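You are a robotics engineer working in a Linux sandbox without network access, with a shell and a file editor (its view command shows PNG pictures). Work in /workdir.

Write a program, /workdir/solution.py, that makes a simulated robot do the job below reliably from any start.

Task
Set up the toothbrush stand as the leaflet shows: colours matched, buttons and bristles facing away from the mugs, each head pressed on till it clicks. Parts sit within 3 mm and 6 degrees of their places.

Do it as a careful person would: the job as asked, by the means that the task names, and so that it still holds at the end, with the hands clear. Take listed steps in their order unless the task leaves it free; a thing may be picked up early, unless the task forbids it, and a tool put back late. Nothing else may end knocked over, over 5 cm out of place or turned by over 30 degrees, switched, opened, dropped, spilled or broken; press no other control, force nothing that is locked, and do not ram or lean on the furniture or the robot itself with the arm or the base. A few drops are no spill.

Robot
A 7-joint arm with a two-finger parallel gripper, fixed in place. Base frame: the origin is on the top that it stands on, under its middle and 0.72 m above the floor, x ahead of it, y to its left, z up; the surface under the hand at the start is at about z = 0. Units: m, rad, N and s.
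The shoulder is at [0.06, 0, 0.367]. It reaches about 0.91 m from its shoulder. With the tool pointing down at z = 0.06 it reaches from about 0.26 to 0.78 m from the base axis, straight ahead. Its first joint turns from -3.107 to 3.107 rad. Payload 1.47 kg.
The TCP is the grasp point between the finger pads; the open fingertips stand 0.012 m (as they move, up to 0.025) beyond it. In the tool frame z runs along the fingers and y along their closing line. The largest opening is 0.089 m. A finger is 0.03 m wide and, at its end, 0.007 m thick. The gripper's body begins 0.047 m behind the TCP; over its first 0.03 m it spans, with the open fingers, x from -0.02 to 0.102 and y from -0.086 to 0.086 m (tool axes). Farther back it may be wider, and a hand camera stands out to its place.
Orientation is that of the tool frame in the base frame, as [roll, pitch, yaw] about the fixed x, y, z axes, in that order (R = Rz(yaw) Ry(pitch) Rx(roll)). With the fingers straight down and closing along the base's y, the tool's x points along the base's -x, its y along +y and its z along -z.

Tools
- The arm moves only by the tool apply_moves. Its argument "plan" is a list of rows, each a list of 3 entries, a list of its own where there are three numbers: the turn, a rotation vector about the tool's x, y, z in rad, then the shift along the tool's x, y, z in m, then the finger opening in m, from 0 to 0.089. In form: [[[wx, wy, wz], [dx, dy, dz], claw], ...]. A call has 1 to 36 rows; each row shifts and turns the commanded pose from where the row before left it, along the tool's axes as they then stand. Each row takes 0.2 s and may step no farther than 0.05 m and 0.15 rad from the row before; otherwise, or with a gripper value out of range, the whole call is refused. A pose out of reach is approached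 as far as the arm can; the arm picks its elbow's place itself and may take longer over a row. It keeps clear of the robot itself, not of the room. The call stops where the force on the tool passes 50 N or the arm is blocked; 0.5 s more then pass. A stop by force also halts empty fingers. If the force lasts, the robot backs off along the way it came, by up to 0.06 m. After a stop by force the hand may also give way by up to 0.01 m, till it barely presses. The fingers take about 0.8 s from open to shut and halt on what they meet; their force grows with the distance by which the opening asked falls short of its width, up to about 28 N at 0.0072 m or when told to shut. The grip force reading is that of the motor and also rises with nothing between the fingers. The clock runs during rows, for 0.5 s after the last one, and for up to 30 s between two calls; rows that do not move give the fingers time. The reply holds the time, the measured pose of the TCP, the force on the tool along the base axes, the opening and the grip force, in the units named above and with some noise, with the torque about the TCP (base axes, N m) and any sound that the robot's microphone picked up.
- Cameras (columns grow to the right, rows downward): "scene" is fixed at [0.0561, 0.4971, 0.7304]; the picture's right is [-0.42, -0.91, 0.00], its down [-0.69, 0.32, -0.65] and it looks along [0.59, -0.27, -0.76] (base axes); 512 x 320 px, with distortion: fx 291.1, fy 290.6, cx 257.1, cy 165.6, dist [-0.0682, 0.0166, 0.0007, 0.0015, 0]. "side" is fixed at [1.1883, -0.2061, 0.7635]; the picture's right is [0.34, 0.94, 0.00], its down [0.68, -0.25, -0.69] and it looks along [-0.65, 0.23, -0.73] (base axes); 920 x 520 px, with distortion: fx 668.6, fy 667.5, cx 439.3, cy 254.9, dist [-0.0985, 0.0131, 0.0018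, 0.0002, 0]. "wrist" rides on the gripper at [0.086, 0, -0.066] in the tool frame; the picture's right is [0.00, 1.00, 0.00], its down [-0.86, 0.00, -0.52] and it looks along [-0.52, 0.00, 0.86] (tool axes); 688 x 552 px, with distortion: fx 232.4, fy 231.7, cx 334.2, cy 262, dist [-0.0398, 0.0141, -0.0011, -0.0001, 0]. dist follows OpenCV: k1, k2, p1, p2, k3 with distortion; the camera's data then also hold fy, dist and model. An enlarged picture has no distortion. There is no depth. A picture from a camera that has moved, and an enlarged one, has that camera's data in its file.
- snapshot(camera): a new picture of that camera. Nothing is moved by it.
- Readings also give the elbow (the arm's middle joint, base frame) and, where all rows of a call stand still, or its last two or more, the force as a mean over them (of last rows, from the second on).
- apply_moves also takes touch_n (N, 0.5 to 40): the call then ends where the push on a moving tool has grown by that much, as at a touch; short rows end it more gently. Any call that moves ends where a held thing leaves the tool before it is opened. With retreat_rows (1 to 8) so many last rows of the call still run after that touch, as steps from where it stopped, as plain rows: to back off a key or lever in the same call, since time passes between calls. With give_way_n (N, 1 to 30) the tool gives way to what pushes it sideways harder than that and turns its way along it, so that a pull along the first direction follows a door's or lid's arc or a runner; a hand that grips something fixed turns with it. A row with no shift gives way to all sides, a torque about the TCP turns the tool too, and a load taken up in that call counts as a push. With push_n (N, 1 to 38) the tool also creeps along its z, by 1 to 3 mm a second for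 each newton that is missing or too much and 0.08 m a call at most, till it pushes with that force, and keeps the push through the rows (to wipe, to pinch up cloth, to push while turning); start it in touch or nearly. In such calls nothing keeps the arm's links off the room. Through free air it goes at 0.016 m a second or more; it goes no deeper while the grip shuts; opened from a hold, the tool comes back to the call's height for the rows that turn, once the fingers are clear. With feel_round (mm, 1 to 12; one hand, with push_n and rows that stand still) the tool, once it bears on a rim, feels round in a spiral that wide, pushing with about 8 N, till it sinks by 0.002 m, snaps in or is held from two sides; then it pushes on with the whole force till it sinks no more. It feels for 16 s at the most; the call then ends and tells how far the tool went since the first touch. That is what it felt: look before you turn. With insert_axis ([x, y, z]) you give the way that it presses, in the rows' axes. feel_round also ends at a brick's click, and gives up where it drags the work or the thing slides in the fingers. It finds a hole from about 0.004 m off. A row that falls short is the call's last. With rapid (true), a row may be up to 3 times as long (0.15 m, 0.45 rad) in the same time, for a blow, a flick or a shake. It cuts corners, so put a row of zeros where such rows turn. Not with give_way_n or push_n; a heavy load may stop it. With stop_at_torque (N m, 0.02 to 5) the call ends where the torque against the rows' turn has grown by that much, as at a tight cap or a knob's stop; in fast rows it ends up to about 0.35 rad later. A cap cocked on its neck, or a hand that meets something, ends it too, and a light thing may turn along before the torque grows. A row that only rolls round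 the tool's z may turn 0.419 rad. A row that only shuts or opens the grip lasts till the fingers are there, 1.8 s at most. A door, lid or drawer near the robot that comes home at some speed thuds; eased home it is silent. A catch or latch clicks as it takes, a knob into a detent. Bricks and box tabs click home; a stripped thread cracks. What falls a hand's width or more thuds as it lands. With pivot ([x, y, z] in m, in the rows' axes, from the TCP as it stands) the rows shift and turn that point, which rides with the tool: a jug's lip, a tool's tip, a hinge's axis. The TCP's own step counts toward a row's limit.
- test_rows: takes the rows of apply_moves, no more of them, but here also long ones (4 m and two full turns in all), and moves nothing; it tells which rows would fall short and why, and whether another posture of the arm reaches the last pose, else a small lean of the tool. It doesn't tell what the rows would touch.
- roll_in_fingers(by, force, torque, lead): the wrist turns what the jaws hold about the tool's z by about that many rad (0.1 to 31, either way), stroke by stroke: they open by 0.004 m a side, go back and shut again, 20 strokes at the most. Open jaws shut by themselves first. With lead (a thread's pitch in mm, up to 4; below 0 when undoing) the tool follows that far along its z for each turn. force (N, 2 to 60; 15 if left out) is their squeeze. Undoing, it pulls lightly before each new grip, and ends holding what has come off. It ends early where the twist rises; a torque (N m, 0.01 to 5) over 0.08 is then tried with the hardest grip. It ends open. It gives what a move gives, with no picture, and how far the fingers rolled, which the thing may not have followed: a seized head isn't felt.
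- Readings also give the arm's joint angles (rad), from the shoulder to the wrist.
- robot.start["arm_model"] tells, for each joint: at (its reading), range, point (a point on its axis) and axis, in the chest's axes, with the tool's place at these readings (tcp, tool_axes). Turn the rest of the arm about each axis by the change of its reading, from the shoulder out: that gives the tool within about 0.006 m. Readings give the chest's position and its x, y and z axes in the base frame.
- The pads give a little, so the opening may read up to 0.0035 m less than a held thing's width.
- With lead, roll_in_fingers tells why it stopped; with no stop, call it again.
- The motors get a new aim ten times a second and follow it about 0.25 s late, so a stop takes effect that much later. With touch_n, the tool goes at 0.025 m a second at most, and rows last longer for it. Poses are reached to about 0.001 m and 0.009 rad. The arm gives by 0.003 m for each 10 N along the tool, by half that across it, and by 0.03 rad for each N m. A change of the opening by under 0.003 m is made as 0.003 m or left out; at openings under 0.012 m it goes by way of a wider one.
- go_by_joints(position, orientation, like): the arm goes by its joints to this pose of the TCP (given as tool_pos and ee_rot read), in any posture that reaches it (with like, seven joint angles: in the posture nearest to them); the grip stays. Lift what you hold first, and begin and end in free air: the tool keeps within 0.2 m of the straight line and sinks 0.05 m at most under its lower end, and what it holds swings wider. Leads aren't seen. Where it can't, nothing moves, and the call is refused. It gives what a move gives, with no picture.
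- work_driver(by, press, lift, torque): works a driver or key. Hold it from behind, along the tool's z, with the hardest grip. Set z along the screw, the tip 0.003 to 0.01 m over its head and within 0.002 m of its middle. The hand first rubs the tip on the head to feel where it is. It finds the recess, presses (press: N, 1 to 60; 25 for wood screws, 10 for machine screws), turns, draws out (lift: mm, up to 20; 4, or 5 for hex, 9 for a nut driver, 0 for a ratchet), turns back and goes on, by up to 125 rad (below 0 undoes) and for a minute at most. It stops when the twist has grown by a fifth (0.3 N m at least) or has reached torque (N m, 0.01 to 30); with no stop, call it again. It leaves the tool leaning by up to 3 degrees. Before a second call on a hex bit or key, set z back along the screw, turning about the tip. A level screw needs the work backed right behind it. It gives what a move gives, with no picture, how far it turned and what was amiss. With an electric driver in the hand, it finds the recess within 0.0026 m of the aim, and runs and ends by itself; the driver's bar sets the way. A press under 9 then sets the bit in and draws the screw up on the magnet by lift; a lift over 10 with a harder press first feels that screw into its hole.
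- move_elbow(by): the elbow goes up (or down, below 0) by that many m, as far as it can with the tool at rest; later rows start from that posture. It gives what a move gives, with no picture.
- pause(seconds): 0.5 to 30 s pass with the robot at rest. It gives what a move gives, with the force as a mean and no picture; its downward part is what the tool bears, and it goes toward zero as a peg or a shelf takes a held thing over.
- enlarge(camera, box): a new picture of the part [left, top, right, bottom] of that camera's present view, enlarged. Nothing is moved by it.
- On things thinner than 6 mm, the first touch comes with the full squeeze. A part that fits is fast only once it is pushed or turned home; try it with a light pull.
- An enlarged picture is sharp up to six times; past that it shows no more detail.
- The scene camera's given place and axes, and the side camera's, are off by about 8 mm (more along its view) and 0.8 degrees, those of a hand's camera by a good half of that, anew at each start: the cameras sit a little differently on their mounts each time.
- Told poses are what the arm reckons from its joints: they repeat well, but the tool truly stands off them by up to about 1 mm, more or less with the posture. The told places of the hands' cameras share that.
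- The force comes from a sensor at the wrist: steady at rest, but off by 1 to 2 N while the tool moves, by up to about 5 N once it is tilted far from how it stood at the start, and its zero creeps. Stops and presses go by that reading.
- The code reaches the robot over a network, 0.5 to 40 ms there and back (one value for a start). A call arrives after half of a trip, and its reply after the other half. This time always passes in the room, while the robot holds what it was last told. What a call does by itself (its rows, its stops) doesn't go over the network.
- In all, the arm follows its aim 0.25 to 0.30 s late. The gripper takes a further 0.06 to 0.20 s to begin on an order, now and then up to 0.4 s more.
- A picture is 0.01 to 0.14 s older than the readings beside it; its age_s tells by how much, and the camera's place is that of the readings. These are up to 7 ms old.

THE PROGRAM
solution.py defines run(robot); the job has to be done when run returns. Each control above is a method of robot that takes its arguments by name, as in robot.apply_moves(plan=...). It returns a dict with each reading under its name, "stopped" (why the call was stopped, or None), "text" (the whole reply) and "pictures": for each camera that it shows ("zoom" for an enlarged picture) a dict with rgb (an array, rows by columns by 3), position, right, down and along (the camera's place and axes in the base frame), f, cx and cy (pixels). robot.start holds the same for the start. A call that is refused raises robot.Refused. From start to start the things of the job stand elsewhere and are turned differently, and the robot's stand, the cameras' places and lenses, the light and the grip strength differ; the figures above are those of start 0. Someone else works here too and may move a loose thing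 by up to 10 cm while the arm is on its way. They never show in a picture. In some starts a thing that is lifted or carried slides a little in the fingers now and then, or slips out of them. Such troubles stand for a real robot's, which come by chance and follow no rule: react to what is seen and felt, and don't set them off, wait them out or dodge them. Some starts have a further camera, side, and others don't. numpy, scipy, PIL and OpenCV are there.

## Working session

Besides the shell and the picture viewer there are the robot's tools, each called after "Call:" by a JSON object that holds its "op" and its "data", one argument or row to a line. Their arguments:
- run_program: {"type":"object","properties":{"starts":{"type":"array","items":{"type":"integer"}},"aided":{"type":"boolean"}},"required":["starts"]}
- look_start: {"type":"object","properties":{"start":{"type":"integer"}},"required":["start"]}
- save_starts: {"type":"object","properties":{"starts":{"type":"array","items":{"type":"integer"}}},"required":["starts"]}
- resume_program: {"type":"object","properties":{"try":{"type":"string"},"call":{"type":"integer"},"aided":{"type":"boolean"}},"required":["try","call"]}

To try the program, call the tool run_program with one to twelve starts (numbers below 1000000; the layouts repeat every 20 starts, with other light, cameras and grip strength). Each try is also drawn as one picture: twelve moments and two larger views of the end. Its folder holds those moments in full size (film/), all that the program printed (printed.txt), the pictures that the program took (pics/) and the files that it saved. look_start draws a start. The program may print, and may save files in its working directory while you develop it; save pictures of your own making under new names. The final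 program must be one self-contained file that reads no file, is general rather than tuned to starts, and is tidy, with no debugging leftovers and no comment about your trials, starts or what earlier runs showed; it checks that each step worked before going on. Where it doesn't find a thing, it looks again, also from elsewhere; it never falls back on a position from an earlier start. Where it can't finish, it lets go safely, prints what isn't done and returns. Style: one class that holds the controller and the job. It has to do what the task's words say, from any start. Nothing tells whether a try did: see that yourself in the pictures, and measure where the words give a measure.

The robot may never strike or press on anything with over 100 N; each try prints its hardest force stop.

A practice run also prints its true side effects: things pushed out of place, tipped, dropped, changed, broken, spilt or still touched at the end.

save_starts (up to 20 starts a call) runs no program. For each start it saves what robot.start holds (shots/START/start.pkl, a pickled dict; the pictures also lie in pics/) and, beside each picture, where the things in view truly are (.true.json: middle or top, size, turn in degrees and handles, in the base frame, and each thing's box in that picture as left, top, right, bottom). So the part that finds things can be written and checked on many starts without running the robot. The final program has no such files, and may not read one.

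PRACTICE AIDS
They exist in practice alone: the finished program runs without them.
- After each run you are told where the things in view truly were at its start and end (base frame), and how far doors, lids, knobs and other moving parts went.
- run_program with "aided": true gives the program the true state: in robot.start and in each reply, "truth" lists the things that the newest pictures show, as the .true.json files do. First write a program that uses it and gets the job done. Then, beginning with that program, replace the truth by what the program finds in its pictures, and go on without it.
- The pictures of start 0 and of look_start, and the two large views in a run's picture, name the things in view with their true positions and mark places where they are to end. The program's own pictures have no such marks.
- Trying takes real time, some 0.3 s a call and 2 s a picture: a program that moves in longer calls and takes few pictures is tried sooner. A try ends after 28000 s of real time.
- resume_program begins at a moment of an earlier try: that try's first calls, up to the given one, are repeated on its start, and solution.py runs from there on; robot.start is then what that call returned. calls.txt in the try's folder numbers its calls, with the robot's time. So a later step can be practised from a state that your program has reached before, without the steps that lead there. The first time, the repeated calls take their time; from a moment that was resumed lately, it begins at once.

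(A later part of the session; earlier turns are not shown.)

```bash
cd /workdir && cat src/b_vision.py src/c_search.py
```

```text
def white_of(rgb):
    """The colour cast of a picture, from its bright and nearly grey pixels."""
    pixels = rgb[::3, ::3].reshape(-1, 3).astype(float) + 1
    level = pixels.mean(1)
    pixels = pixels[(np.ptp(pixels, axis=1) < 0.25 * level) & (level > np.median(level)) & (level < 245)]
    return np.median(pixels / pixels.mean(1, keepdims=True), axis=0) if len(pixels) else np.ones(3)


def make_view(picture, white):
    """A picture without distortion or colour cast, with its camera's told pose."""
    focal = np.array([picture["f"], picture.get("fy", picture["f"])], float)
    centre = np.array([picture["cx"], picture["cy"]], float)
    rgb = picture["rgb"]
    if picture.get("dist") is not None:
        matrix = np.array([[focal[0], 0, centre[0]], [0, focal[1], centre[1]], [0, 0, 1]])
        rgb = cv2.undistort(rgb, matrix, np.array(picture["dist"], float))
    image = cv2.GaussianBlur((rgb / (255 * white)).astype(np.float32), (0, 0), 0.8)
    hue, saturation, value = cv2.split(cv2.cvtColor(image, cv2.COLOR_RGB2HSV))
    masks, tints = {}, {}
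    for paint, (low, high, least, faint) in HUES.items():
        in_hue = ((hue - low) % 360 < high - low) & (value > 0.1)
        masks[paint], tints[paint] = in_hue & (saturation > least), in_hue & (saturation > faint)
    masks["white"] = masks["steel"] = (saturation < 0.16) & (value > 0.27)
    tints["white"] = tints["steel"] = saturation * value < 0.16 * np.maximum(value, 0.3)
    masks["dark"], tints["dark"] = value < 0.3, tints["white"] & (value < 0.45)
    axes = Rotation.from_matrix(np.array([picture[k] for k in ("right", "down", "along")]).T).as_matrix()
    told = frame(axes, picture["position"])
    return SimpleNamespace(told=told, pose=told, focal=focal, centre=centre, masks=masks, tints=tints, hand=[],
                           size=np.array(rgb.shape[1::-1]), lab=cv2.cvtColor(image.clip(0, 1), cv2.COLOR_RGB2Lab))


def depth_in(view, points):
    return (points - view.pose[:3, 3]) @ view.pose[:3, 2]


def project(view, points):
    local = (points - view.pose[:3, 3]) @ view.pose[:3, :3]
    return local[..., :2] / np.maximum(local[..., 2:], MM) * view.focal + view.centre


def rays_of(view, pixels):
    return np.c_[(pixels - view.centre) / view.focal, np.ones(len(pixels))] @ view.pose[:3, :3].T


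def in_frame(view, pixels, margin=0):
    return ((pixels >= margin) & (pixels <= view.size - 1 - margin)).all(-1)


def painted(view, paint, pixels, faintly=False):
    index = np.clip(np.rint(pixels), 0, view.size - 1).astype(int)
    return (view.tints if faintly else view.masks)[paint][index[..., 1], index[..., 0]]


def first_hits(view, pixels, things):
    """For each pixel the thing, the solid and the paint that its ray meets first (-1, -1, "" for none)."""
    rays = rays_of(view, pixels)
    rays /= np.linalg.norm(rays, axis=1, keepdims=True)
    nearest = np.full(len(rays), np.inf)
    which, piece, paint = np.full(len(rays), -1), np.full(len(rays), -1), np.full(len(rays), "", "U8")
    for i, thing in enumerate(things):
        eye, local = carry(inverse(thing.pose), view.pose[:3, 3]), rays @ thing.pose[:3, :3]
        for j, body in enumerate(thing.shape):
            to = body.middle - eye
            near = np.flatnonzero(to @ to - (local @ to) ** 2 < body.radius ** 2)
            if not len(near):
                continue
            slope = local[near] @ body.planes[:, :3].T
            slope[slope == 0] = 1e-12
            reach = -(body.planes[:, :3] @ eye + body.planes[:, 3]) / slope
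            enter = np.where(slope < 0, reach, -np.inf).max(1)
            hit = (enter > 0) & (enter < np.where(slope > 0, reach, np.inf).min(1)) & (enter < nearest[near])
            near = near[hit]
            nearest[near], which[near], piece[near], paint[near] = enter[hit], i, j, body.paint
    return which, piece, paint


def outline(view, thing, others=(), count=60):
    """Points on the thing's visible outlines and colour borders, with outward normals in the picture."""
    points, normals, owner = [np.empty((0, 3))], [np.empty((0, 2))], []
    for j, body in enumerate(thing.shape):
        corners = carry(thing.pose, body.points)
        if not body.traced or depth_in(view, corners).min() < 10 * MM:
            continue
        pixels = project(view, corners)
        a = cv2.convexHull(pixels.astype(np.float32), returnPoints=False)[:, 0]
        b = np.roll(a, -1)
        sides = pixels[b] - pixels[a]
        lengths = np.linalg.norm(sides, axis=1) + 1e-9
        ends = np.cumsum(lengths)
        gap = max(2.0, ends[-1] / count)
        along = np.arange(gap / 2, ends[-1], gap)
        k = np.searchsorted(ends, along)
        back = ((ends[k] - along) / lengths[k])[:, None]
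        points.append(corners[a[k]] * back + corners[b[k]] * (1 - back))
        normals.append(sides[k, ::-1] * [1, -1] / lengths[k, None])
        owner += [j] * len(k)
    points, normals, owner = np.vstack(points), np.vstack(normals), np.array(owner, int)
    pixels = project(view, points)
    which, piece, paint = first_hits(view, np.vstack([pixels - 1.5 * normals, pixels + 1.5 * normals]),
                                     [thing, *view.hand, *others])
    inner, outer = slice(len(pixels)), slice(len(pixels), None)
    keep = (in_frame(view, pixels, 4) & (which[inner] == 0) & (piece[inner] == owner) & (paint[outer] != "hand")
            & ((paint[inner] != paint[outer]) | ((which[outer] > 0) & (paint[inner] == "white"))))
    return SimpleNamespace(points=points[keep], pixels=pixels[keep], normals=normals[keep],
                           paint=paint[inner][keep], piece=owner[keep])


def tally(views, thing, others=(), slack=1.2 * MM):
    """For each solid: how many outline points show its paint inside and not outside, and how many were tried."""
    hits, counts = np.zeros(len(thing.shape)), np.zeros(len(thing.shape))
    for view in views:
        line = outline(view, thing, others, count=40)
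        step = np.maximum(1.5, slack * view.focal[0] / depth_in(view, line.points))[:, None] * line.normals
        for paint in set(line.paint) - {"steel"}:
            own = line.paint == paint
            good = (painted(view, paint, (line.pixels - step)[own], faintly=paint != "white")
                    & ~painted(view, paint, (line.pixels + step)[own]))
            np.add.at(hits, line.piece[own], good)
            np.add.at(counts, line.piece[own], 1)
    return hits, counts


def likeness(views, thing, others=()):
    """From 0 to 1: how well the thing's outlines match the pictures."""
    hits, counts = tally(views, thing, others)
    weights = np.array([1.0 if body.paint in HUES else 0.4 for body in thing.shape]) * np.minimum(counts, 12)
    return float(weights @ (hits / np.maximum(counts, 1)) / max(weights.sum(), 12))


def is_gone(view, thing, others):
    """Whether the picture shows most of the thing's place, and other colours there than the thing's."""
    points = skin(thing)
    if depth_in(view, points).min() < 30 * MM:
        return False
    pixels = project(view, points[::len(points) // 150 + 1])
    which, _, paints = first_hits(view, pixels, [thing, *view.hand, *others])
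    seen = (which == 0) & in_frame(view, pixels, 12)
    if seen.sum() < 0.6 * max((which >= 0).sum(), 20):
        return False
    shares = [painted(view, paint, pixels[seen & (paints == paint)], faintly=paint != "white").mean()
              for paint in set(paints[seen]) - {"red", "dark"} if (paints[seen] == paint).sum() > 15]
    return min(shares, default=1) < 0.25


def find_edges(view, line, reach):
    """How far along each normal the picture's edge lies (pixels), and how much to trust it."""
    steps = np.arange(-np.ceil(reach) - 3, np.ceil(reach) + 3.1, 0.5)
    track = line.pixels[:, None] + line.normals[:, None] * steps[:, None]
    lab = cv2.remap(view.lab, track.astype(np.float32), None, cv2.INTER_LINEAR, borderMode=cv2.BORDER_REPLICATE)
    grey = np.isin(line.paint, ("white", "steel"))
    lab[np.isin(line.paint, list(HUES)), :, 0] *= 0.3
    slope = np.linalg.norm(lab[:, 2:] - lab[:, :-2], axis=2)
    inside, beyond = np.zeros((2, *track.shape[:2]), bool)
    for paint in set(line.paint):
        own = line.paint == paint
        inside[own] = painted(view, paint, track[own], faintly=True)
        beyond[own] = painted(view, paint, track[own], faintly=paint in ("white", "steel"))
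    before, here, after = slope[:, 4:-6], slope[:, 5:-5], slope[:, 6:-4]
    fitting = inside[:, :-12] * np.where(beyond[:, 12:], np.where(grey, 0.5, 0.0)[:, None], 1.0)
    trust = (here >= before) * (here >= after) * fitting * np.minimum(here / 5, 1) ** 2
    steps = steps[6:-6]
    best = (np.arange(len(trust)), np.argmax(trust * here ** 0.25 / (1 + (steps / reach) ** 2), axis=1))
    bend = np.minimum(before[best] - 2 * here[best] + after[best], -1e-6)
    return steps[best[1]] + 0.25 * (before[best] - after[best]) / bend, trust[best]


def support(views, thing, others=()):
    """From 0 to 1: how much of the thing's outline lies right on edges of the pictures."""
    marks = [np.zeros(10)]
    for view in views:
        line = outline(view, thing, others)
        if len(line.pixels):
            slack = max(1.0, 0.3 * MM * view.focal[0] / depth_in(view, line.points).mean())
            miss, trust = find_edges(view, line, 2 * slack)
            marks.append(np.minimum(2 * trust, 1) * np.exp(-0.5 * (miss / slack) ** 2))
    return float(np.concatenate(marks).mean())


def quality(views, thing, others=()):
    """From 0 to 2; about 1 and more where the thing is truly there."""
    return likeness(views, thing, others) + support(views, thing, others)


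def pixel_rates(view, line, about):
    """How each outline point moves along its normal for a twist of the thing in the frame `about`."""
    local = carry(inverse(view.pose), line.points)
    scaled = line.normals * view.focal / local[:, 2:]
    rate = np.c_[scaled, -(scaled * local[:, :2]).sum(1) / local[:, 2]] @ view.pose[:3, :3].T @ about[:3, :3]
    return np.c_[rate, np.cross(carry(inverse(about), line.points), rate)]


def solve_edges(rates, misses, trust, spread, drift, sigma):
    """The robust least-squares step, with the drift so far held back by the spreads `sigma`."""
    step = np.zeros(len(sigma))
    for widen in (4, 2, 1, 1):
        weights = 0.5 * trust / (1 + ((misses - rates @ step) / (widen * spread)) ** 2) ** 2
        normal = rates.T @ (rates * weights[:, None]) + np.diag(sigma ** -2.0)
        step = np.linalg.solve(normal, rates.T @ (weights * misses) - drift / sigma ** 2)
    return step


def fit(views, thing, sigma, others=(), about=None, reach=4 * MM):
    """Move the thing's outlines onto the pictures' edges; `sigma` is its freedom in the frame `about`."""
    first, sigma = thing.pose, np.maximum(sigma, 1e-6)
    about = first if about is None else about
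    drift = np.zeros(6)
    for share in (1, 0.7, 0.45, 0.3, 0.15, 0.1):
        parts = []
        for view in views:
            line = outline(view, thing, others)
            if len(line.pixels):
                span = max(2.5, share * reach * view.focal[0] / depth_in(view, line.points).mean())
                parts.append((pixel_rates(view, line, about @ frame(None, drift[:3])),
                              *find_edges(view, line, span), np.full(len(line.pixels), max(1.0, span / 3))))
        if not parts:
            break
        drift += solve_edges(*map(np.concatenate, zip(*parts)), drift, sigma)
        thing.pose = twisted(first, drift, about)
    return quality(views, thing, others)



# Where a part must (+1) and must not (-1) show a paint ("own": its colour): millimetres along its
# axis, toward the camera and to both sides.
PROBES = {
    "mug": [("own", 1, 36, 0, 0), ("own", 1, 8, 26, 0), ("own", 1, 36, 0, 20), ("own", 1, 66, -15, 0),
            ("own", -1, 36, 0, 34), ("own", -1, 78, -28, 0), ("own", -1, -5, 32, 0)],
    "ring": [("own", 1, 7, 9, 0), ("own", 1, 9, 0, 7.5), ("own", 1, 9, -7.5, 0),
             ("own", -1, 7, 0, 15), ("own", -1, 13, -13, 0), ("own", -1, -3, 13, 0)],
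    "handle": [("own", 1, 42, 13.5, 0), ("own", 1, 42, 10, 8), ("white", 1, 12, 13.5, 0), ("white", 1, 105, 12, 0),
               ("own", -1, 42, 0, 19), ("own", -1, 12, 13.5, 0)],
    "tube": [("teal", 1, 10, 15, 0), ("teal", 1, 10, 11, 9), ("teal", 1, 48, 14, 0), ("white", 1, 105, 0, 0),
             ("teal", -1, 10, 0, 21), ("teal", -1, -6, 18, 0)],
    "head": [("thin", 1, 10, 2, 0), ("white", 1, 2, 4, 0), ("white", 1, 26, 0, 0), ("white", 1, 70, 0, 0),
             ("white", -1, 8, 0, 12), ("white", -1, 36, 0, 12), ("white", -1, -3, 11, 0)]}
# The ways that a fallen part's axis may point.
ANY_AXIS = [UP] + [turn(UP * yaw * DEG) @ turn([tilt * DEG, 0, 0]) @ UP
                   for tilt in (20, 55, 75, 90, 105, 125) for yaw in range(0, 360, 30 if tilt == 20 else 12)]


def unexplained(view, things):
    """The picture with masks that leave out what these things account for."""
    masks = {paint: mask.astype(np.uint8) for paint, mask in view.masks.items()}
    for thing in things:
        for body in thing.shape:
            corners = carry(thing.pose, body.points)
            if body.paint in masks and depth_in(view, corners).min() > 10 * MM:
                hull = cv2.convexHull(project(view, corners).astype(np.int32))
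                cv2.fillConvexPoly(masks[body.paint], hull, 0)
                cv2.polylines(masks[body.paint], [hull], True, 0, 2)
    masks["thin"] = cv2.morphologyEx(masks["white"], cv2.MORPH_TOPHAT, np.ones((23, 23), np.uint8))
    return SimpleNamespace(**{**vars(view), "masks": {paint: mask > 0 for paint, mask in masks.items()}})


def probes_of(thing):
    return [(thing.colour if paint == "own" else paint, sign, z * MM, front * MM, way * side * MM)
            for paint, sign, z, front, side in PROBES[thing.kind] for way in ((1, -1) if side else (1,))]


def votes_for(views, paint, points):
    """In how many of the pictures each point has this paint."""
    pixels = (project(view, points) for view in views)
    return sum(painted(view, paint, at) & in_frame(view, at) for view, at in zip(views, pixels))


def probe_scores(views, thing, feet, axis):
    """How well the part would match the pictures with its foot at each of `feet` and this axis."""
    probes = probes_of(thing)
    signs = np.array([probe[1] for probe in probes])
    weights = np.where(signs > 0, 1 / (signs > 0).sum(), -1 / (signs < 0).sum())
    total, count = np.zeros(len(feet)), np.zeros(len(feet))
    for view in views:
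        front = view.pose[:3, 3] - feet
        end = np.sign(front @ axis)[:, None]
        front -= np.outer(front @ axis, axis)
        front /= np.linalg.norm(front, axis=1, keepdims=True) + 1e-9
        side = np.cross(axis, front)
        pixels = [project(view, feet + z * axis + f * front * (1 if 0 < z < HEIGHT[thing.kind] else end) + s * side)
                  for _, _, z, f, s in probes]
        score = np.maximum(weights @ [painted(view, probe[0], at) for probe, at in zip(probes, pixels)], 0)
        seen = in_frame(view, np.array(pixels)).all(0)
        total += seen * score ** 2
        count += seen * np.where(score > 0, 1, 0.3)
    return total / (count + 1)


def peaks(scores, points, apart, count):
    found, scores = [], scores.copy()
    while len(found) < count and len(scores) and scores.max() > 0.1:
        found.append(int(scores.argmax()))
        scores[np.linalg.norm(points - points[found[-1]], axis=1) < apart] = 0
    return found


def guesses_for(views, thing, marks, axes, count):
    """The likeliest poses of a part with one of these axes and its first probe at one of the marks."""
    paint, _, height, _, _ = probes_of(thing)[0]
    votes = votes_for(views, paint, marks)
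    best = np.argsort(-votes)[:300000 // len(axes)]
    marks = marks[best[votes[best] >= max(2, votes.max() // 2)]]
    ends = np.vstack([np.c_[marks - height * axis, marks + (HEIGHT[thing.kind] - height) * axis] for axis in axes])
    scores = np.concatenate([probe_scores(views, thing, marks - height * axis, axis) for axis in axes])
    scores[ends[:, [2, 5]].min(1) < -5 * MM] = 0
    return [frame(Rotation.align_vectors([axes[k // len(marks)]], [UP])[0].as_matrix(), ends[k, :3])
            for k in peaks(scores, ends, 0.016 + HEIGHT[thing.kind] / 8, count)]


def best_spin(views, thing, others):
    """Turn a part that has a front about its axis to where it matches best."""
    if thing.kind in ROUND:
        return
    first, scores = thing.pose, []
    spins = np.arange(0, PERIOD[thing.kind] - DEG, 10 * DEG)
    for spin in spins:
        thing.pose = first @ upright(0, 0, 0, spin)
        scores.append(tally(views, thing, others, slack=0.8 * MM)[0].sum())
    scores = np.array(scores)
    thing.pose = first @ upright(0, 0, 0, spins[np.argmax(2 * scores + np.roll(scores, 1) + np.roll(scores, -1))])


def fit_freely(views, thing, sigma, others):
    """Fit a part whose turn about its axis is unknown."""
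    fit(views, thing, sigma * [1, 1, 1, 1, 1, 0], others)
    best_spin(views, thing, others)
    return fit(views, thing, sigma * [1, 1, 1, 1, 1, thing.kind not in ROUND], others)


def find_stand(view, height):
    """The best match for the stand in one picture: its score, pose and order of colours."""
    spots = []
    for colour in COLOURS:
        _, _, stats, middles = cv2.connectedComponentsWithStats(view.masks[colour].astype(np.uint8))
        rays = rays_of(view, middles[1:])
        depth = (height + 7 * MM - view.pose[2, 3]) / np.minimum(rays[:, 2], -1e-3)
        area = stats[1:, cv2.CC_STAT_AREA] * (depth / view.focal[0]) ** 2
        pads = (area > 4e-4) & (area < 6e-3) & (depth < 2)
        spots += list((view.pose[:3, 3] + rays * depth[:, None])[pads])
    marks = [[(x, PAD_Y, 7 * MM), (x - 14 * MM, PAD_Y, 7 * MM), (x + 14 * MM, PAD_Y, 7 * MM),
              (x - 16 * MM, 0, 18 * MM), (x + 16 * MM, 0, 18 * MM)] for x in ROW]
    blanks = [(x + 35 * MM, y, 0) for x in ROW for y in (PAD_Y / 2, 90 * MM)]
    best = (0.0, None, None)
    for a, b in permutations(spots, 2):
        gap = np.linalg.norm(b - a) / (ROW[1] - ROW[0])
        places = round(gap)
        if not 1 <= places <= 3 or abs(gap - places) > 0.2:
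            continue
        for first in range(4 - places):
            pose = upright(*(a + b)[:2] / 2, height, np.arctan2(*(b - a)[1::-1]))
            pose = pose @ frame(None, (-(ROW[first] + ROW[first + places]) / 2, -PAD_Y, 0))
            pixels = project(view, carry(pose, marks))
            shown = {c: (painted(view, c, pixels) & in_frame(view, pixels)).mean(1) for c in COLOURS}
            order = max(permutations(COLOURS), key=lambda o: sum(shown[c][i] for i, c in enumerate(o)))
            score = (0.8 * np.mean([shown[c][i] for i, c in enumerate(order)])
                     + 0.2 * painted(view, "white", project(view, carry(pose, blanks))).mean())
            if score > best[0]:
                best = (score, pose, order)
    return best


def triangulate(first, second):
    """Points in space from the features that two pictures share."""
    finder = cv2.SIFT_create(contrastThreshold=0.02)
    (keys_a, marks_a), (keys_b, marks_b) = (finder.detectAndCompute((view.lab[..., 0] * 2.55).astype(np.uint8), None)
                                            for view in (first, second))
    if min(len(keys_a), len(keys_b)) < 2:
        return np.empty((0, 3))
    pairs = np.array([(keys_a[a.queryIdx].pt, keys_b[a.trainIdx].pt)
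                      for a, b in cv2.BFMatcher().knnMatch(marks_a, marks_b, k=2)
                      if a.distance < 0.7 * b.distance]).reshape(-1, 2, 2)
    along_a, along_b = rays_of(first, pairs[:, 0]), rays_of(second, pairs[:, 1])
    across = np.cross(along_a, along_b)
    depth = (np.cross(second.pose[:3, 3] - first.pose[:3, 3], along_b) * across).sum(1) / ((across ** 2).sum(1) + 1e-12)
    points = first.pose[:3, 3] + along_a * depth[:, None]
    return points[(depth > 0.05) & (depth < 1) & (np.linalg.norm(project(second, points) - pairs[:, 1], axis=1) < 1.2)]


def sheet_through(points):
    """Points over the whole of the flat, upright sheet that most of these lie on: the leaflet."""
    if len(points) < 8:
        return np.empty((0, 3))
    trios = points[np.random.default_rng(0).integers(len(points), size=(300, 3))]
    normals = np.cross(trios[:, 1] - trios[:, 0], trios[:, 2] - trios[:, 0])
    gaps = np.einsum("ijk,ik->ij", points - trios[:, :1], normals)
    points = points[max(abs(gaps) < 6 * MM * np.linalg.norm(normals, axis=1, keepdims=True), key=np.sum)]
    if len(points) < 8 or np.ptp(points[:, 2]) < 0.04:
        return np.empty((0, 3))
    middle = points.mean(0)
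    normal = np.linalg.svd(points - middle, full_matrices=False)[2][2]
    if abs(normal[2]) > 0.7:
        return np.empty((0, 3))
    across = np.cross(normal, UP) / np.linalg.norm(normal[:2])
    rise = np.cross(across, normal) / np.linalg.norm(normal[:2])
    sides = (points - middle) @ across
    return np.array([middle + side * across + (z - middle[2]) * rise
                     for side in np.arange(sides.min() - 0.04, sides.max() + 0.05, 0.012)
                     for z in np.arange(0, points[:, 2].max() + 0.13, 0.012)])
```

```bash
cd /workdir && cat src/d_arm.py src/e_look.py
```

```text
# For each kind, in millimetres: width at the grip, height of the grip's middle and its distance from the fingertips.
GRIPS = {"mug": (52, 56, 12), "tube": (19, 74, 12), "handle": (27, 97, 10), "ring": (19.6, 6, 4), "head": (14.4, 16, 6)}
# For a part that lies: widths and heights at which it can be gripped.
LYING_GRIPS = {"mug": ((53, 42), (51, 56)), "tube": ((31, 16), (32, 34)), "handle": ((27, 30), (27, 60), (27, 85)),
               "ring": ((19.6, 5),), "head": ((14.4, 15), (13, 22))}
# Which way the camera, in the stand's frame, best sees a part go into its seat.
VANTAGE = {"tube": np.pi, "handle": np.pi / 2, "ring": np.pi / 2, "head": np.pi / 2}
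# How far above its seat a part's foot first meets what takes it.
ENTRY = {"mug": 8 * MM, "tube": 14 * MM, "handle": 22 * MM, "ring": SHAFT - SHOULDER, "head": SHAFT - NECK}
# How far a pose may be off, in shifts and turns: for a part on the mat, in its seat or fallen, and for the stand.
STANDING = np.array([5 * MM, 5 * MM, 0, 0, 0, 20 * DEG])
SEATED = np.array([0.7 * MM, 0.7 * MM, MM, 1.5 * DEG, 1.5 * DEG, 8 * DEG])
FALLEN = np.array([4 * MM, 4 * MM, 4 * MM, 8 * DEG, 8 * DEG, 20 * DEG])
STEADY = np.array([MM, MM, 0.6 * MM, 0.1 * DEG, 0.1 * DEG, 0.3 * DEG])
# The same for a held part, in millimetres and degrees along and about the tool's axes.
IN_HAND = {"mug": (1, 0.7, 3, 1.5, 3, 0), "tube": (1, 1, 2, 3, 3, 5), "handle": (1, 0.7, 3, 1.5, 3, 3),
           "ring": (1, 0.7, 2, 1, 2, 0), "head": (1, 0.7, 3, 1.5, 3, 0.5)}
STILL = [[0.0] * 3, [0.0] * 3]
CELL, CELLS = 5 * MM, 520


class Setback(Exception):
    """A step did not work out; a new look may mend it."""


def cells_of(points):
    return tuple(np.moveaxis(np.clip(points[..., :2] / CELL + CELLS / 2, 0, CELLS - 1).astype(int), -1, 0))


def pads_only(thing, grasp, width):
    """Whether nothing of the hand but its pads would touch the part; `grasp` is the tool's pose in its frame."""
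    return distance_to(hand_shape(round(width, 3))[2:] + CAMERA_BODY, skin(thing, inverse(grasp))) > MM


@lru_cache(maxsize=None)
def upright_grasps(kind, colour):
    """The grasps on a part that stands, each with a cost for how awkward it is and the width that it holds."""
    width, height, depth = np.array(GRIPS[kind]) * MM
    headings = {"tube": (0, 180), "handle": range(30, 151, 10)}.get(kind, range(0, 360, 15))
    found = []
    for heading, lean in product(np.array(headings) * DEG, np.arange(-0.9, 0.71, 0.1)):
        aside = np.clip(-20 * MM * lean, -6 * MM, 6 * MM) if kind == "ring" else 0
        level = max(height, 2 * MM + depth * np.cos(lean) + (13 * MM - abs(aside)) * abs(np.sin(lean)))
        grasp = frame(pointing(heading, lean), UP * level) @ frame(None, (aside, 0, depth - fingertip(width)))
        if pads_only(new_thing(kind, colour), grasp, width):
            found.append((4 * lean ** 2 + 0.3 * np.cos(heading) ** 2 * (kind in ("handle", "head")), grasp, width))
    return found


def lying_grasps(thing):
    """The same for a part that lies: the fingers close across it and stay just above what it lies on."""
    floor, along, found = lowest(thing.shape, thing.pose), np.arctan2(*thing.pose[1::-1, 2]), []
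    for (width, height), side, lean in product(np.array(LYING_GRIPS[thing.kind]) * MM, (0, np.pi),
                                               np.arange(-1.1, 0.81, 0.1)):
        corner = (np.clip(30 * MM * lean, -11 * MM, 11 * MM), 0, fingertip(width))
        tool = frame(pointing(along + side, lean), carry(thing.pose, UP * height) - UP * 12 * MM)
        tool = tool @ frame(None, np.negative(corner))
        tool = raised(tool, max(0, floor + 1.5 * MM - lowest(hand_shape(round(width, 3))[:2], tool)))
        grasp = inverse(thing.pose) @ tool
        if pads_only(thing, grasp, width):
            found.append((lean ** 4 + tilt_of(grasp @ np.diag([1, -1, -1, 1])) ** 2 / 2, grasp, width))
    return found


class ToothbrushStand:
    """The controller of the arm and its camera, and the job."""

    def __init__(self, robot):
        start, model = robot.start, robot.start["arm_model"]
        self.robot = robot
        self.read(start)
        self.grip = OPEN
        chest = frame(np.array(start["chest axes"]).T, start["chest position"])
        self.rest, self.limits = np.array(model["at"]), np.array(model["range"])
        self.pivots, self.axes = carry(chest, model["point"]), np.array(model["axis"]) @ chest[:3, :3].T
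        self.axes /= np.linalg.norm(self.axes, axis=1, keepdims=True)
        self.rest_tool = chest @ frame(Rotation.from_matrix(np.array(model["tool_axes"]).T).as_matrix(), model["tcp"])
        self.white = white_of(start["pictures"]["wrist"]["rgb"])
        self.lens = make_view(start["pictures"]["wrist"], self.white)
        self.mount = inverse(self.tool) @ self.lens.told
        self.correction = np.eye(4)
        self.mat = 8 * MM
        self.stand, self.surveyed, self.things = None, None, []
        self.clutter = self.floor = np.empty((0, 3))
        self.held, self.in_hand = None, None
        self.unloaded, self.mistaken, self.doubtful = self.force, [], False

    # Moving

    def read(self, reply):
        self.reply = reply
        self.tool = frame(Rotation.from_euler("xyz", reply["ee_rot"]).as_matrix(), reply["tool_pos"])
        self.opening, self.force = reply["gripper_width"], np.array(reply["ft_force"])

    def rows_through(self, poses, step):
        """Rows from where the tool is through these poses, none longer than `step`."""
        rows, here = [], self.tool
        for pose in poses:
            spin, shift = turn_between(here, pose), pose[:3, 3] - here[:3, 3]
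            count = int(max(np.linalg.norm(shift) / step, np.linalg.norm(spin) / 0.14)) + 1
            for _ in range(count):
                rows.append([(spin @ here[:3, :3] / count).tolist(), (shift @ here[:3, :3] / count).tolist(), self.grip])
                here = frame(turn(spin / count) @ here[:3, :3], here[:3, 3] + shift / count)
        return rows

    def play(self, rows, **options):
        """Run the rows; True if a touch that was asked for ended them."""
        for first in range(0, len(rows), 36):
            self.read(self.robot.apply_moves(plan=rows[first:first + 36], **options))
            dbg_reply(self, rows, options)  #DBG
            stopped = self.reply["stopped"]
            if self.held and not self.holds():
                raise Setback(f"the {self.held.name} slipped out of the fingers")
            if stopped and "touch_n" not in options:
                raise Setback(f"the move was stopped: {stopped}")
            if stopped:
                return True
        return False

    def holds(self):
        return (self.reply["gripper_force"] > 3 and self.opening > 2 * MM
                and "left the tool" not in (self.reply["stopped"] or ""))

    def move(self, *poses, step=0.03, **options):
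        return self.play(self.rows_through(poses, step) + [[*STILL, self.grip]], **options)

        self.grip = float(np.clip(opening, 0, OPEN))
        self.play([[*STILL, self.grip]] * 3)

    def azimuth(self, pose):
        return np.arctan2(*(pose[:2, 3] - self.pivots[0, :2])[::-1])

    def wrist_turn(self, pose):
        """The turn of the hand from where its camera looks toward the robot: about the last joint's angle."""
        return wrap(self.azimuth(pose) - heading_of(pose) - np.pi)

    def postures(self, poses):
        """For each pose: the joint angles with the elbow up, the joints' places and the strain (inf: out of reach)."""
        poses = np.array(poses)
        joints = np.array([[self.azimuth(pose), 0.3, 0, 2.0, 0, 0.9, self.wrist_turn(pose)] for pose in poses])
        for _ in range(20):
            axes, origin = np.tile(np.eye(3), (len(poses), 1, 1)), np.zeros((len(poses), 3))
            places, hinges = [], []
            for i in range(7):
                places.append(axes @ self.pivots[i] + origin)
                hinges.append(axes @ self.axes[i])
                axes = axes @ Rotation.from_rotvec(np.outer(joints[:, i] - self.rest[i], self.axes[i])).as_matrix()
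                origin = places[-1] - axes @ self.pivots[i]
            places, hinges = np.stack(places, 1), np.stack(hinges, 1)
            tcp = axes @ self.rest_tool[:3, 3] + origin
            spin = Rotation.from_matrix(poses[:, :3, :3] @ (axes @ self.rest_tool[:3, :3]).transpose(0, 2, 1))
            miss = np.c_[poses[:, :3, 3] - tcp, 0.3 * spin.as_rotvec()]
            rates = np.concatenate([np.cross(hinges, tcp[:, None] - places), 0.3 * hinges], axis=2)
            rates[:, 2] = 0
            step = (rates @ np.linalg.solve(rates.transpose(0, 2, 1) @ rates + 1e-4 * np.eye(6), miss[..., None]))[..., 0]
            joints = np.clip(joints + step / np.maximum(1, abs(step).max(1, keepdims=True) / 0.5), *self.limits.T)
        places = np.concatenate([places, places[:, 5:6] + hinges[:, 5:6] * np.array([[0.035], [-0.035]])], axis=1)
        elbow, roll, pitch, last = joints[:, 3:].T
        room = np.array([(elbow - 0.62) / 0.5, (3.14 - elbow) / 0.2, (1.75 - abs(roll)) / 0.9, (pitch - 0.12) / 0.3,
                         (2.85 - abs(last)) / 0.7])
        strain = (np.clip(1 - room, 0, None) ** 2).sum(0)
        strain[(room.min(0) < 0) | (np.linalg.norm(miss, axis=1) > MM)] = np.inf
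        return joints, places, strain

    # Keeping clear

    def others(self, *left_out):
        return [thing for thing in [self.stand, *self.things]
                if thing is not None and thing.pose is not None and not any(thing is out for out in left_out)]

    def obstacles(self, *left_out):
        return np.vstack([self.clutter, *(skin(thing) for thing in self.others(self.held, *left_out))])

    @staticmethod
    def hand_room(pose, opening, points, floor):
        """The least distance between the hand at this pose and the points; the floor may come nearer."""
        solids = hand_shape(round(opening, 3)) + CAMERA_BODY
        near = points[abs(points - carry(pose, (0.02, 0, -0.06))).max(1) < 0.17]
        return min(distance_to(solids, carry(inverse(pose), near)), lowest(solids[2:], pose) - floor - 3 * MM,
                   10 * (lowest(solids[:2], pose) - floor))

    @staticmethod
    def arm_room(places, points):
        """The least distance between the arm's links and the points or the table."""
        least = places[:, 3:, 2].min() - 0.075
        points = points[points[:, 2] > least - 0.025]
        for joints in places if len(points) else ():
            for a, b in ((joints[1], joints[3]), (joints[3], joints[5]), (joints[5], joints[6]), joints[7:]):
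                share = np.clip((points - a) @ (b - a) / ((b - a) @ (b - a)), 0, 1)
                least = min(least, np.linalg.norm(points - a - np.outer(share, b - a), axis=1).min() - 0.055)
        return least

    def skyline(self, points):
        """For each cell of the table, the height of what stands on it or close by."""
        heights = np.full((CELLS, CELLS), self.mat, np.float32)
        np.maximum.at(heights, cells_of(points), points[:, 2])
        heights = cv2.dilate(heights, cv2.getStructuringElement(cv2.MORPH_ELLIPSE, (7, 7)))
        # Loose parts may have been moved, so the empty hand passes over the tallest of them.
        loose = [HEIGHT[thing.kind] for thing in self.things if not thing.seat and not self.held]
        return np.maximum(heights, self.mat + max(loose, default=0))

    def arc(self, goal):
        """Poses from the tool to the goal round the robot's base, with the last joint kept in its range."""
        start, base = self.tool, self.pivots[0] * [1, 1, 0]
        sweep = self.azimuth(goal) - self.azimuth(start)
        spin = sweep - (self.wrist_turn(goal) - self.wrist_turn(start))
        lean = turn_between(start, upright(0, 0, 0, -spin) @ goal)
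        near, far = start[:3, 3] - base, turn(-UP * sweep) @ (goal[:3, 3] - base)
        count = 3 * int(max(np.linalg.norm(goal[:3, 3] - start[:3, 3]) / 0.02, abs(spin) / 0.11,
                            np.linalg.norm(lean) / 0.08) + 3)
        shares = (1 - np.cos(np.linspace(0, np.pi, count + 1))) / 4 + np.linspace(0, 0.5, count + 1)
        return np.array([frame(turn(UP * spin * s) @ turn(lean * s) @ start[:3, :3],
                               base + turn(UP * sweep * s) @ (near + (far - near) * s)) for s in shares])

    def route(self, goal):
        """A clear way, within reach, to the goal or above it; it keeps a load low and over the mat."""
        arc, points = self.arc(goal), self.obstacles()
        skyline, body = self.skyline(points), hand_skin(round(max(self.opening, self.grip), 3))
        if self.held:
            body = np.vstack([body, skin(self.held, self.in_hand)[::3]])
        body, ends = body @ arc[:, :3, :3].transpose(0, 2, 1), arc[[0, -1], 2, 3]
        across, phase = np.cross(UP, goal[:3, 3] - self.tool[:3, 3]), np.linspace(0, np.pi, len(arc))
        across /= max(np.linalg.norm(across), 0.2)
        ways = []
        for bow, bend in product(np.arange(-0.15, 0.16, 0.05), (-0.04, 0, 0.04)):
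            track = arc[:, :3, 3] + np.outer(bow * np.sin(phase) + bend * np.sin(2 * phase), across)
            level = np.maximum((skyline[cells_of(body + track[:, None])] - body[..., 2]).max(1) + 0.02, ends.min())
            level[[0, -1]] = np.maximum(level[[0, -1]], ends)
            level = np.minimum(np.maximum.accumulate(level), np.maximum.accumulate(level[::-1])[::-1])
            run = np.r_[0, np.cumsum(np.linalg.norm(np.diff(track[:, :2], axis=0), axis=1))]
            track[:, 2] = (level - 2 * np.maximum(abs(run[:, None] - run) - 0.015, 0)).max(1)
            off_mat = cKDTree(self.floor[:, :2]).query(track[:, :2])[0] if self.held else 0
            cost = np.gradient(run) @ (0.05 + track[:, 2] - ends.min() + 4 * np.maximum(off_mat - 0.02, 0))
            ways += [(cost + extra, track + UP * extra) for extra in (0, 0.06)]
        for _, track in sorted(ways, key=lambda way: way[0]):
            path = [frame(pose[:3, :3], point) for pose, point in zip(arc[::3], track[::3])]
            _, places, strain = self.postures(path[2:])
            if np.isfinite(strain).all() and self.arm_room(places[::-2], points) > 4 * MM:
                return path
        return None

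    def travel(self, goal):
        """Go to the goal, or as low above it as is surely clear."""
        path = self.route(goal)
        if path is None:
            raise Setback("no clear way for the hand")
        self.move(path[0], *path, step=0.035)
        sag = self.postures(path[-1:])[1][0, 3, 2] - self.reply["elbow"][2]
        if sag > 0.05:
            dbg('elbow', sag)  #DBG
            self.read(self.robot.move_elbow(by=float(sag)))
        self.unloaded = self.force

    def unfold(self, goal):
        """Go up, then by the joints to the goal, with the elbow up and the last joint mid-range."""
        self.move(raised(self.tool, max(0, goal[2, 3] - self.tool[2, 3])))
        self.read(self.robot.go_by_joints(position=goal[:3, 3].tolist(), like=self.postures([goal])[0][0].tolist(),
                                          orientation=Rotation.from_matrix(goal[:3, :3]).as_euler("xyz").tolist()))
        self.move(goal)

    # Looking

    def look(self, at=None):
        """A picture of the hand camera; with `at`, enlarged round these points."""
        if at is None:
            picture = self.robot.snapshot(camera="wrist")["pictures"]["wrist"]
        else:
            self.lens.pose = self.tool @ self.mount @ self.correction
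            pixels = np.clip(project(self.lens, at), 0, self.lens.size)
            half = np.clip((np.ptp(pixels, axis=0) / 2 + 12) / self.lens.size, 1 / 12, 0.5).max() * self.lens.size
            middle = np.clip((pixels.min(0) + pixels.max(0)) / 2, half, self.lens.size - half)
            box = np.r_[middle - half, middle + half].astype(int).tolist()
            picture = self.robot.enlarge(camera="wrist", box=box)["pictures"]["zoom"]
        view = make_view(picture, self.white)
        view.pose, self.mount = view.told @ self.correction, inverse(self.tool) @ view.told
        view.hand = [SimpleNamespace(pose=self.tool, shape=hand_shape(round(self.opening, 3)))]
        dbg_view(self, view)  #DBG
        return view

    def close_up(self, thing):
        return self.look(carry(thing.pose, skin_of(thing.kind, thing.colour) * [1.3, 1.3, 1]))

    def viewpoint(self, target, wrist_turn, lean, distance):
        """The tool pose from which the camera looks at the target."""
        tool = frame(pointing(self.azimuth(frame(None, target)) + np.pi - wrist_turn, lean))
        camera = tool @ self.mount
        return shifted(tool, target - distance * camera[:3, 2] - camera[:3, 3])

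    def locate_stand(self):
        """Find the stand roughly, from the first pictures or else by looking round."""
        guesses = [find_stand(make_view(picture, white_of(picture["rgb"])), self.mat + PLATE)
                   for picture in self.robot.start["pictures"].values()]
        targets = [pose[:3, 3] for score, pose, _ in sorted(guesses, key=lambda guess: -guess[0]) if score > 0.7]
        targets += [self.pivots[0] * [1, 1, 0] + turn(UP * angle * DEG) @ [0.45, 0, 0]
                    for angle in (0, -50, 50, -95, 95)]
        for target in targets:
            goal = self.viewpoint(target, 0, -0.2, 0.45)
            if np.isfinite(self.postures([goal])[2][0]):
                self.unfold(goal)
                view = self.look()
                score, pose, order = find_stand(view, self.mat + PLATE)
                if score > 0.85:
                    self.stand = new_thing("stand", order, pose)
                    return view
        raise RuntimeError("the stand was not found")

    def calibrate(self, views):
        """Fit the stand's pose and the camera's true place on the hand to several pictures together."""
        first, drift = self.stand.pose, np.zeros(12)
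        sigma = np.array([20 * MM, 20 * MM, 1e-5, 1e-6, 1e-6, 5 * DEG, *[5 * MM] * 3, *[DEG] * 3])
        for reach in np.array([13, 10, 7, 5, 3, 2, 1.5, 1.5]) * MM:
            parts = []
            for view in views:
                line = outline(view, self.stand)
                span = max(2.5, reach * view.focal[0] / depth_in(view, line.points).mean())
                rates = np.c_[pixel_rates(view, line, self.stand.pose), -pixel_rates(view, line, view.pose)]
                parts.append((rates, *find_edges(view, line, span), np.full(len(rates), max(1.0, span / 3))))
            drift += solve_edges(*map(np.concatenate, zip(*parts)), drift, sigma)
            self.stand.pose, self.correction = twisted(first, drift[:6], first), frame(turn(drift[9:]), drift[6:9])
            for view in views:
                view.pose = view.told @ self.correction
        self.surveyed = self.stand.pose
        dbg('cal', (drift[6:9] / MM).round(2), (drift[9:] / DEG).round(2), show(self.stand.pose), likeness(views, self.stand))  #DBG
        if likeness(views, self.stand) < 0.7:
            raise RuntimeError("the pictures of the stand don't agree")

    def tour(self):
        """Pictures of the whole mat from several sides, and enlarged ones of the stand."""
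        self.grip, wide, close = OPEN, [], []
        for spot, wrist_turn, lean, distance in (((0.02, 0.02), 1.5, 0, 0.35), ((-0.17, -0.06), 0.5, -0.3, 0.36),
                                                 ((0, 0.02), 0, -0.4, 0.33), ((0, 0.02), -0.9, 0.15, 0.35),
                                                 ((0, 0.02), -1.7, -0.1, 0.34), ((0.18, -0.05), -0.3, 0, 0.36)):
            goal = self.viewpoint(carry(self.stand.pose, (*spot, 0)), wrist_turn, lean, distance)
            goal = raised(goal, max(0, 0.26 - goal[2, 3]))
            if self.route(goal):
                self.travel(goal)
                wide.append(self.look())
                if abs(spot[0]) < 0.1:
                    close.append(self.look(np.vstack([skin(thing) for thing in self.others()
                                                      if thing.seat or thing is self.stand])))
        if len(close) < 2:
            raise RuntimeError("the hand can't get round the stand")
        return wide, close

    def survey(self):
        """Find the stand, the camera's true place, the parts and what else stands near."""
        first = self.locate_stand()
        wide, close = self.tour()
        self.calibrate(close)
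        wide.insert(0, first)
        for view in wide:
            view.pose = view.told @ self.correction
        self.things = [new_thing(kind, colour) for kind in ("mug", "handle", "ring") for colour in self.stand.colour]
        self.things += [new_thing("tube", None)] + [new_thing("head", None) for _ in ROW]
        for thing in self.things:
            self.search(thing, wide)
        points = np.vstack([triangulate(a, b) for a, b in zip(wide, wide[1:])])
        pins = [thing.pose[:3, 3] + UP * z for thing in self.others() if thing.kind == "head" for z in (5 * MM, 15 * MM)]
        self.clutter = np.vstack([self.without_parts(points), *pins])
        feet = np.array([thing.pose[:3, 3] for thing in self.others()])
        grid = np.mgrid[-1:1:0.015, -1:1:0.015].reshape(2, -1).T
        edges = ConvexHull(feet[:, :2], qhull_options="QJ").equations
        grid = grid[(grid @ edges[:, :2].T + edges[:, 2]).max(1) < -0.01]
        self.floor = np.c_[grid, np.full(len(grid), self.mat)]

    def without_parts(self, points):
        """Those of the points that lie close together, above the table and on none of the parts, and the leaflet."""
        points = points[(points[:, 2] > 0.04) & (np.linalg.norm(points - self.stand.pose[:3, 3], axis=1) < 0.7)
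                        & (np.linalg.norm((points - self.pivots[0])[:, :2], axis=1) > 0.17)]
        known = np.vstack([skin(thing)[::5] for thing in self.others()])
        points = points[cKDTree(known).query(points)[0] > 0.03]
        points = points[cKDTree(points).query_ball_point(points, 0.03, return_length=True) > 3]
        return np.vstack([points, sheet_through(points)])

    def look_over(self):
        """Look at everything again: check that each part is where it was, and find those that are not."""
        wide, close = self.tour()
        self.stand.pose = self.surveyed
        if likeness(close, self.stand, self.others(self.stand)) < 0.4:
            return self.survey()
        for thing in self.others(self.stand):
            views, before = close if thing.seat else wide, thing.pose
            score = fit(views, thing, SEATED * [1, 1, 1, 0.3, 0.3, 0], self.others(thing), reach=2 * MM)
            dbg('still there', thing.name, round(score, 2), dbg_diff(thing.pose, before))  #DBG
            if score < 0.7 or np.linalg.norm(thing.pose[:3, 3] - before[:3, 3]) > 3 * MM:
                self.forget(thing)
            else:
                thing.pose = before
        for thing in self.things:
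            if thing.pose is None:
                thing.tries += 1
                self.search(thing, wide)
                if thing.pose is not None and self.freedom(thing) is FALLEN:
                    self.study(thing)

    def forget(self, thing, mistaken=False):
        if mistaken:
            self.mistaken.append((thing.kind, thing.pose[:3, 3]))
        thing.pose, thing.seat, thing.done = None, None, False

    def freedom(self, thing):
        if thing.seat:
            return SEATED
        return STANDING if tilt_of(thing.pose) < 1e-3 and abs(thing.pose[2, 3] - self.mat) < 1e-4 else FALLEN

    def guesses(self, thing, views):
        """Groups of poses, each with its seat, that a lost part may have: on the mat, in a seat, or fallen."""
        views = [unexplained(view, self.others(thing)) for view in views]
        grid = carry(self.stand.pose, np.mgrid[-0.55:0.55:2.5 * MM, -0.3:0.3:2.5 * MM, :1].reshape(3, -1).T) * [1, 1, 0]
        marks = grid + UP * (self.mat + probes_of(thing)[0][2])
        yield [(pose, None) for pose in guesses_for(views, thing, marks, [UP], 3)]
        yield [(raised(self.seat_pose(thing.kind, seat), gap * MM), seat)
               for seat in self.seats(thing, ready=False) for gap in ((0, 7, 13) if thing.kind == "head" else (0,))]
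        marks = np.vstack([grid[k % 2::2] + UP * z for k, z in enumerate(np.arange(5, 75, 4) * MM)])
        yield [(pose, None) for pose in guesses_for(views, thing, marks, ANY_AXIS, 6)]

    def search(self, thing, views):
        """Find a part in pictures of the whole mat."""
        others, best = self.others(thing), (0.7, None, None)
        for group in self.guesses(thing, views):
            for thing.pose, thing.seat in group:
                score = fit_freely(views, thing, self.freedom(thing), others)
                score -= 0.3 * sum(kind == thing.kind and np.linalg.norm(place - thing.pose[:3, 3]) < 0.01
                                   for kind, place in self.mistaken)
                dbg2('   cand', thing.name, thing.seat, round(score, 2), show(thing.pose))  #DBG
                best = max(best, (score, thing.pose, thing.seat), key=lambda entry: entry[0])
            thing.seat = None
            if best[0] > 1.0:
                break
        _, thing.pose, thing.seat = best
        dbg('search', thing.name, thing.seat, round(best[0], 2), show(thing.pose))  #DBG

    def study(self, thing):
        """Fit a fallen part to enlarged pictures from several sides."""
        views, others = [], self.others(thing)
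        for wrist_turn in (-1.9, -0.6, 0.6, 1.9):
            goal = self.viewpoint(skin(thing).mean(0), wrist_turn, 0, 0.24)
            if self.route(goal):
                self.travel(goal)
                views.append(self.close_up(thing))
        score = fit_freely(views, thing, FALLEN, others)
        dbg('study', thing.name, round(score, 2), show(thing.pose), 'lowest', lowest(thing.shape, thing.pose)); [dbg_draw(view, [thing], others, 'study') for view in views]  #DBG
        if score < 0.6:
            self.forget(thing, mistaken=True)
```

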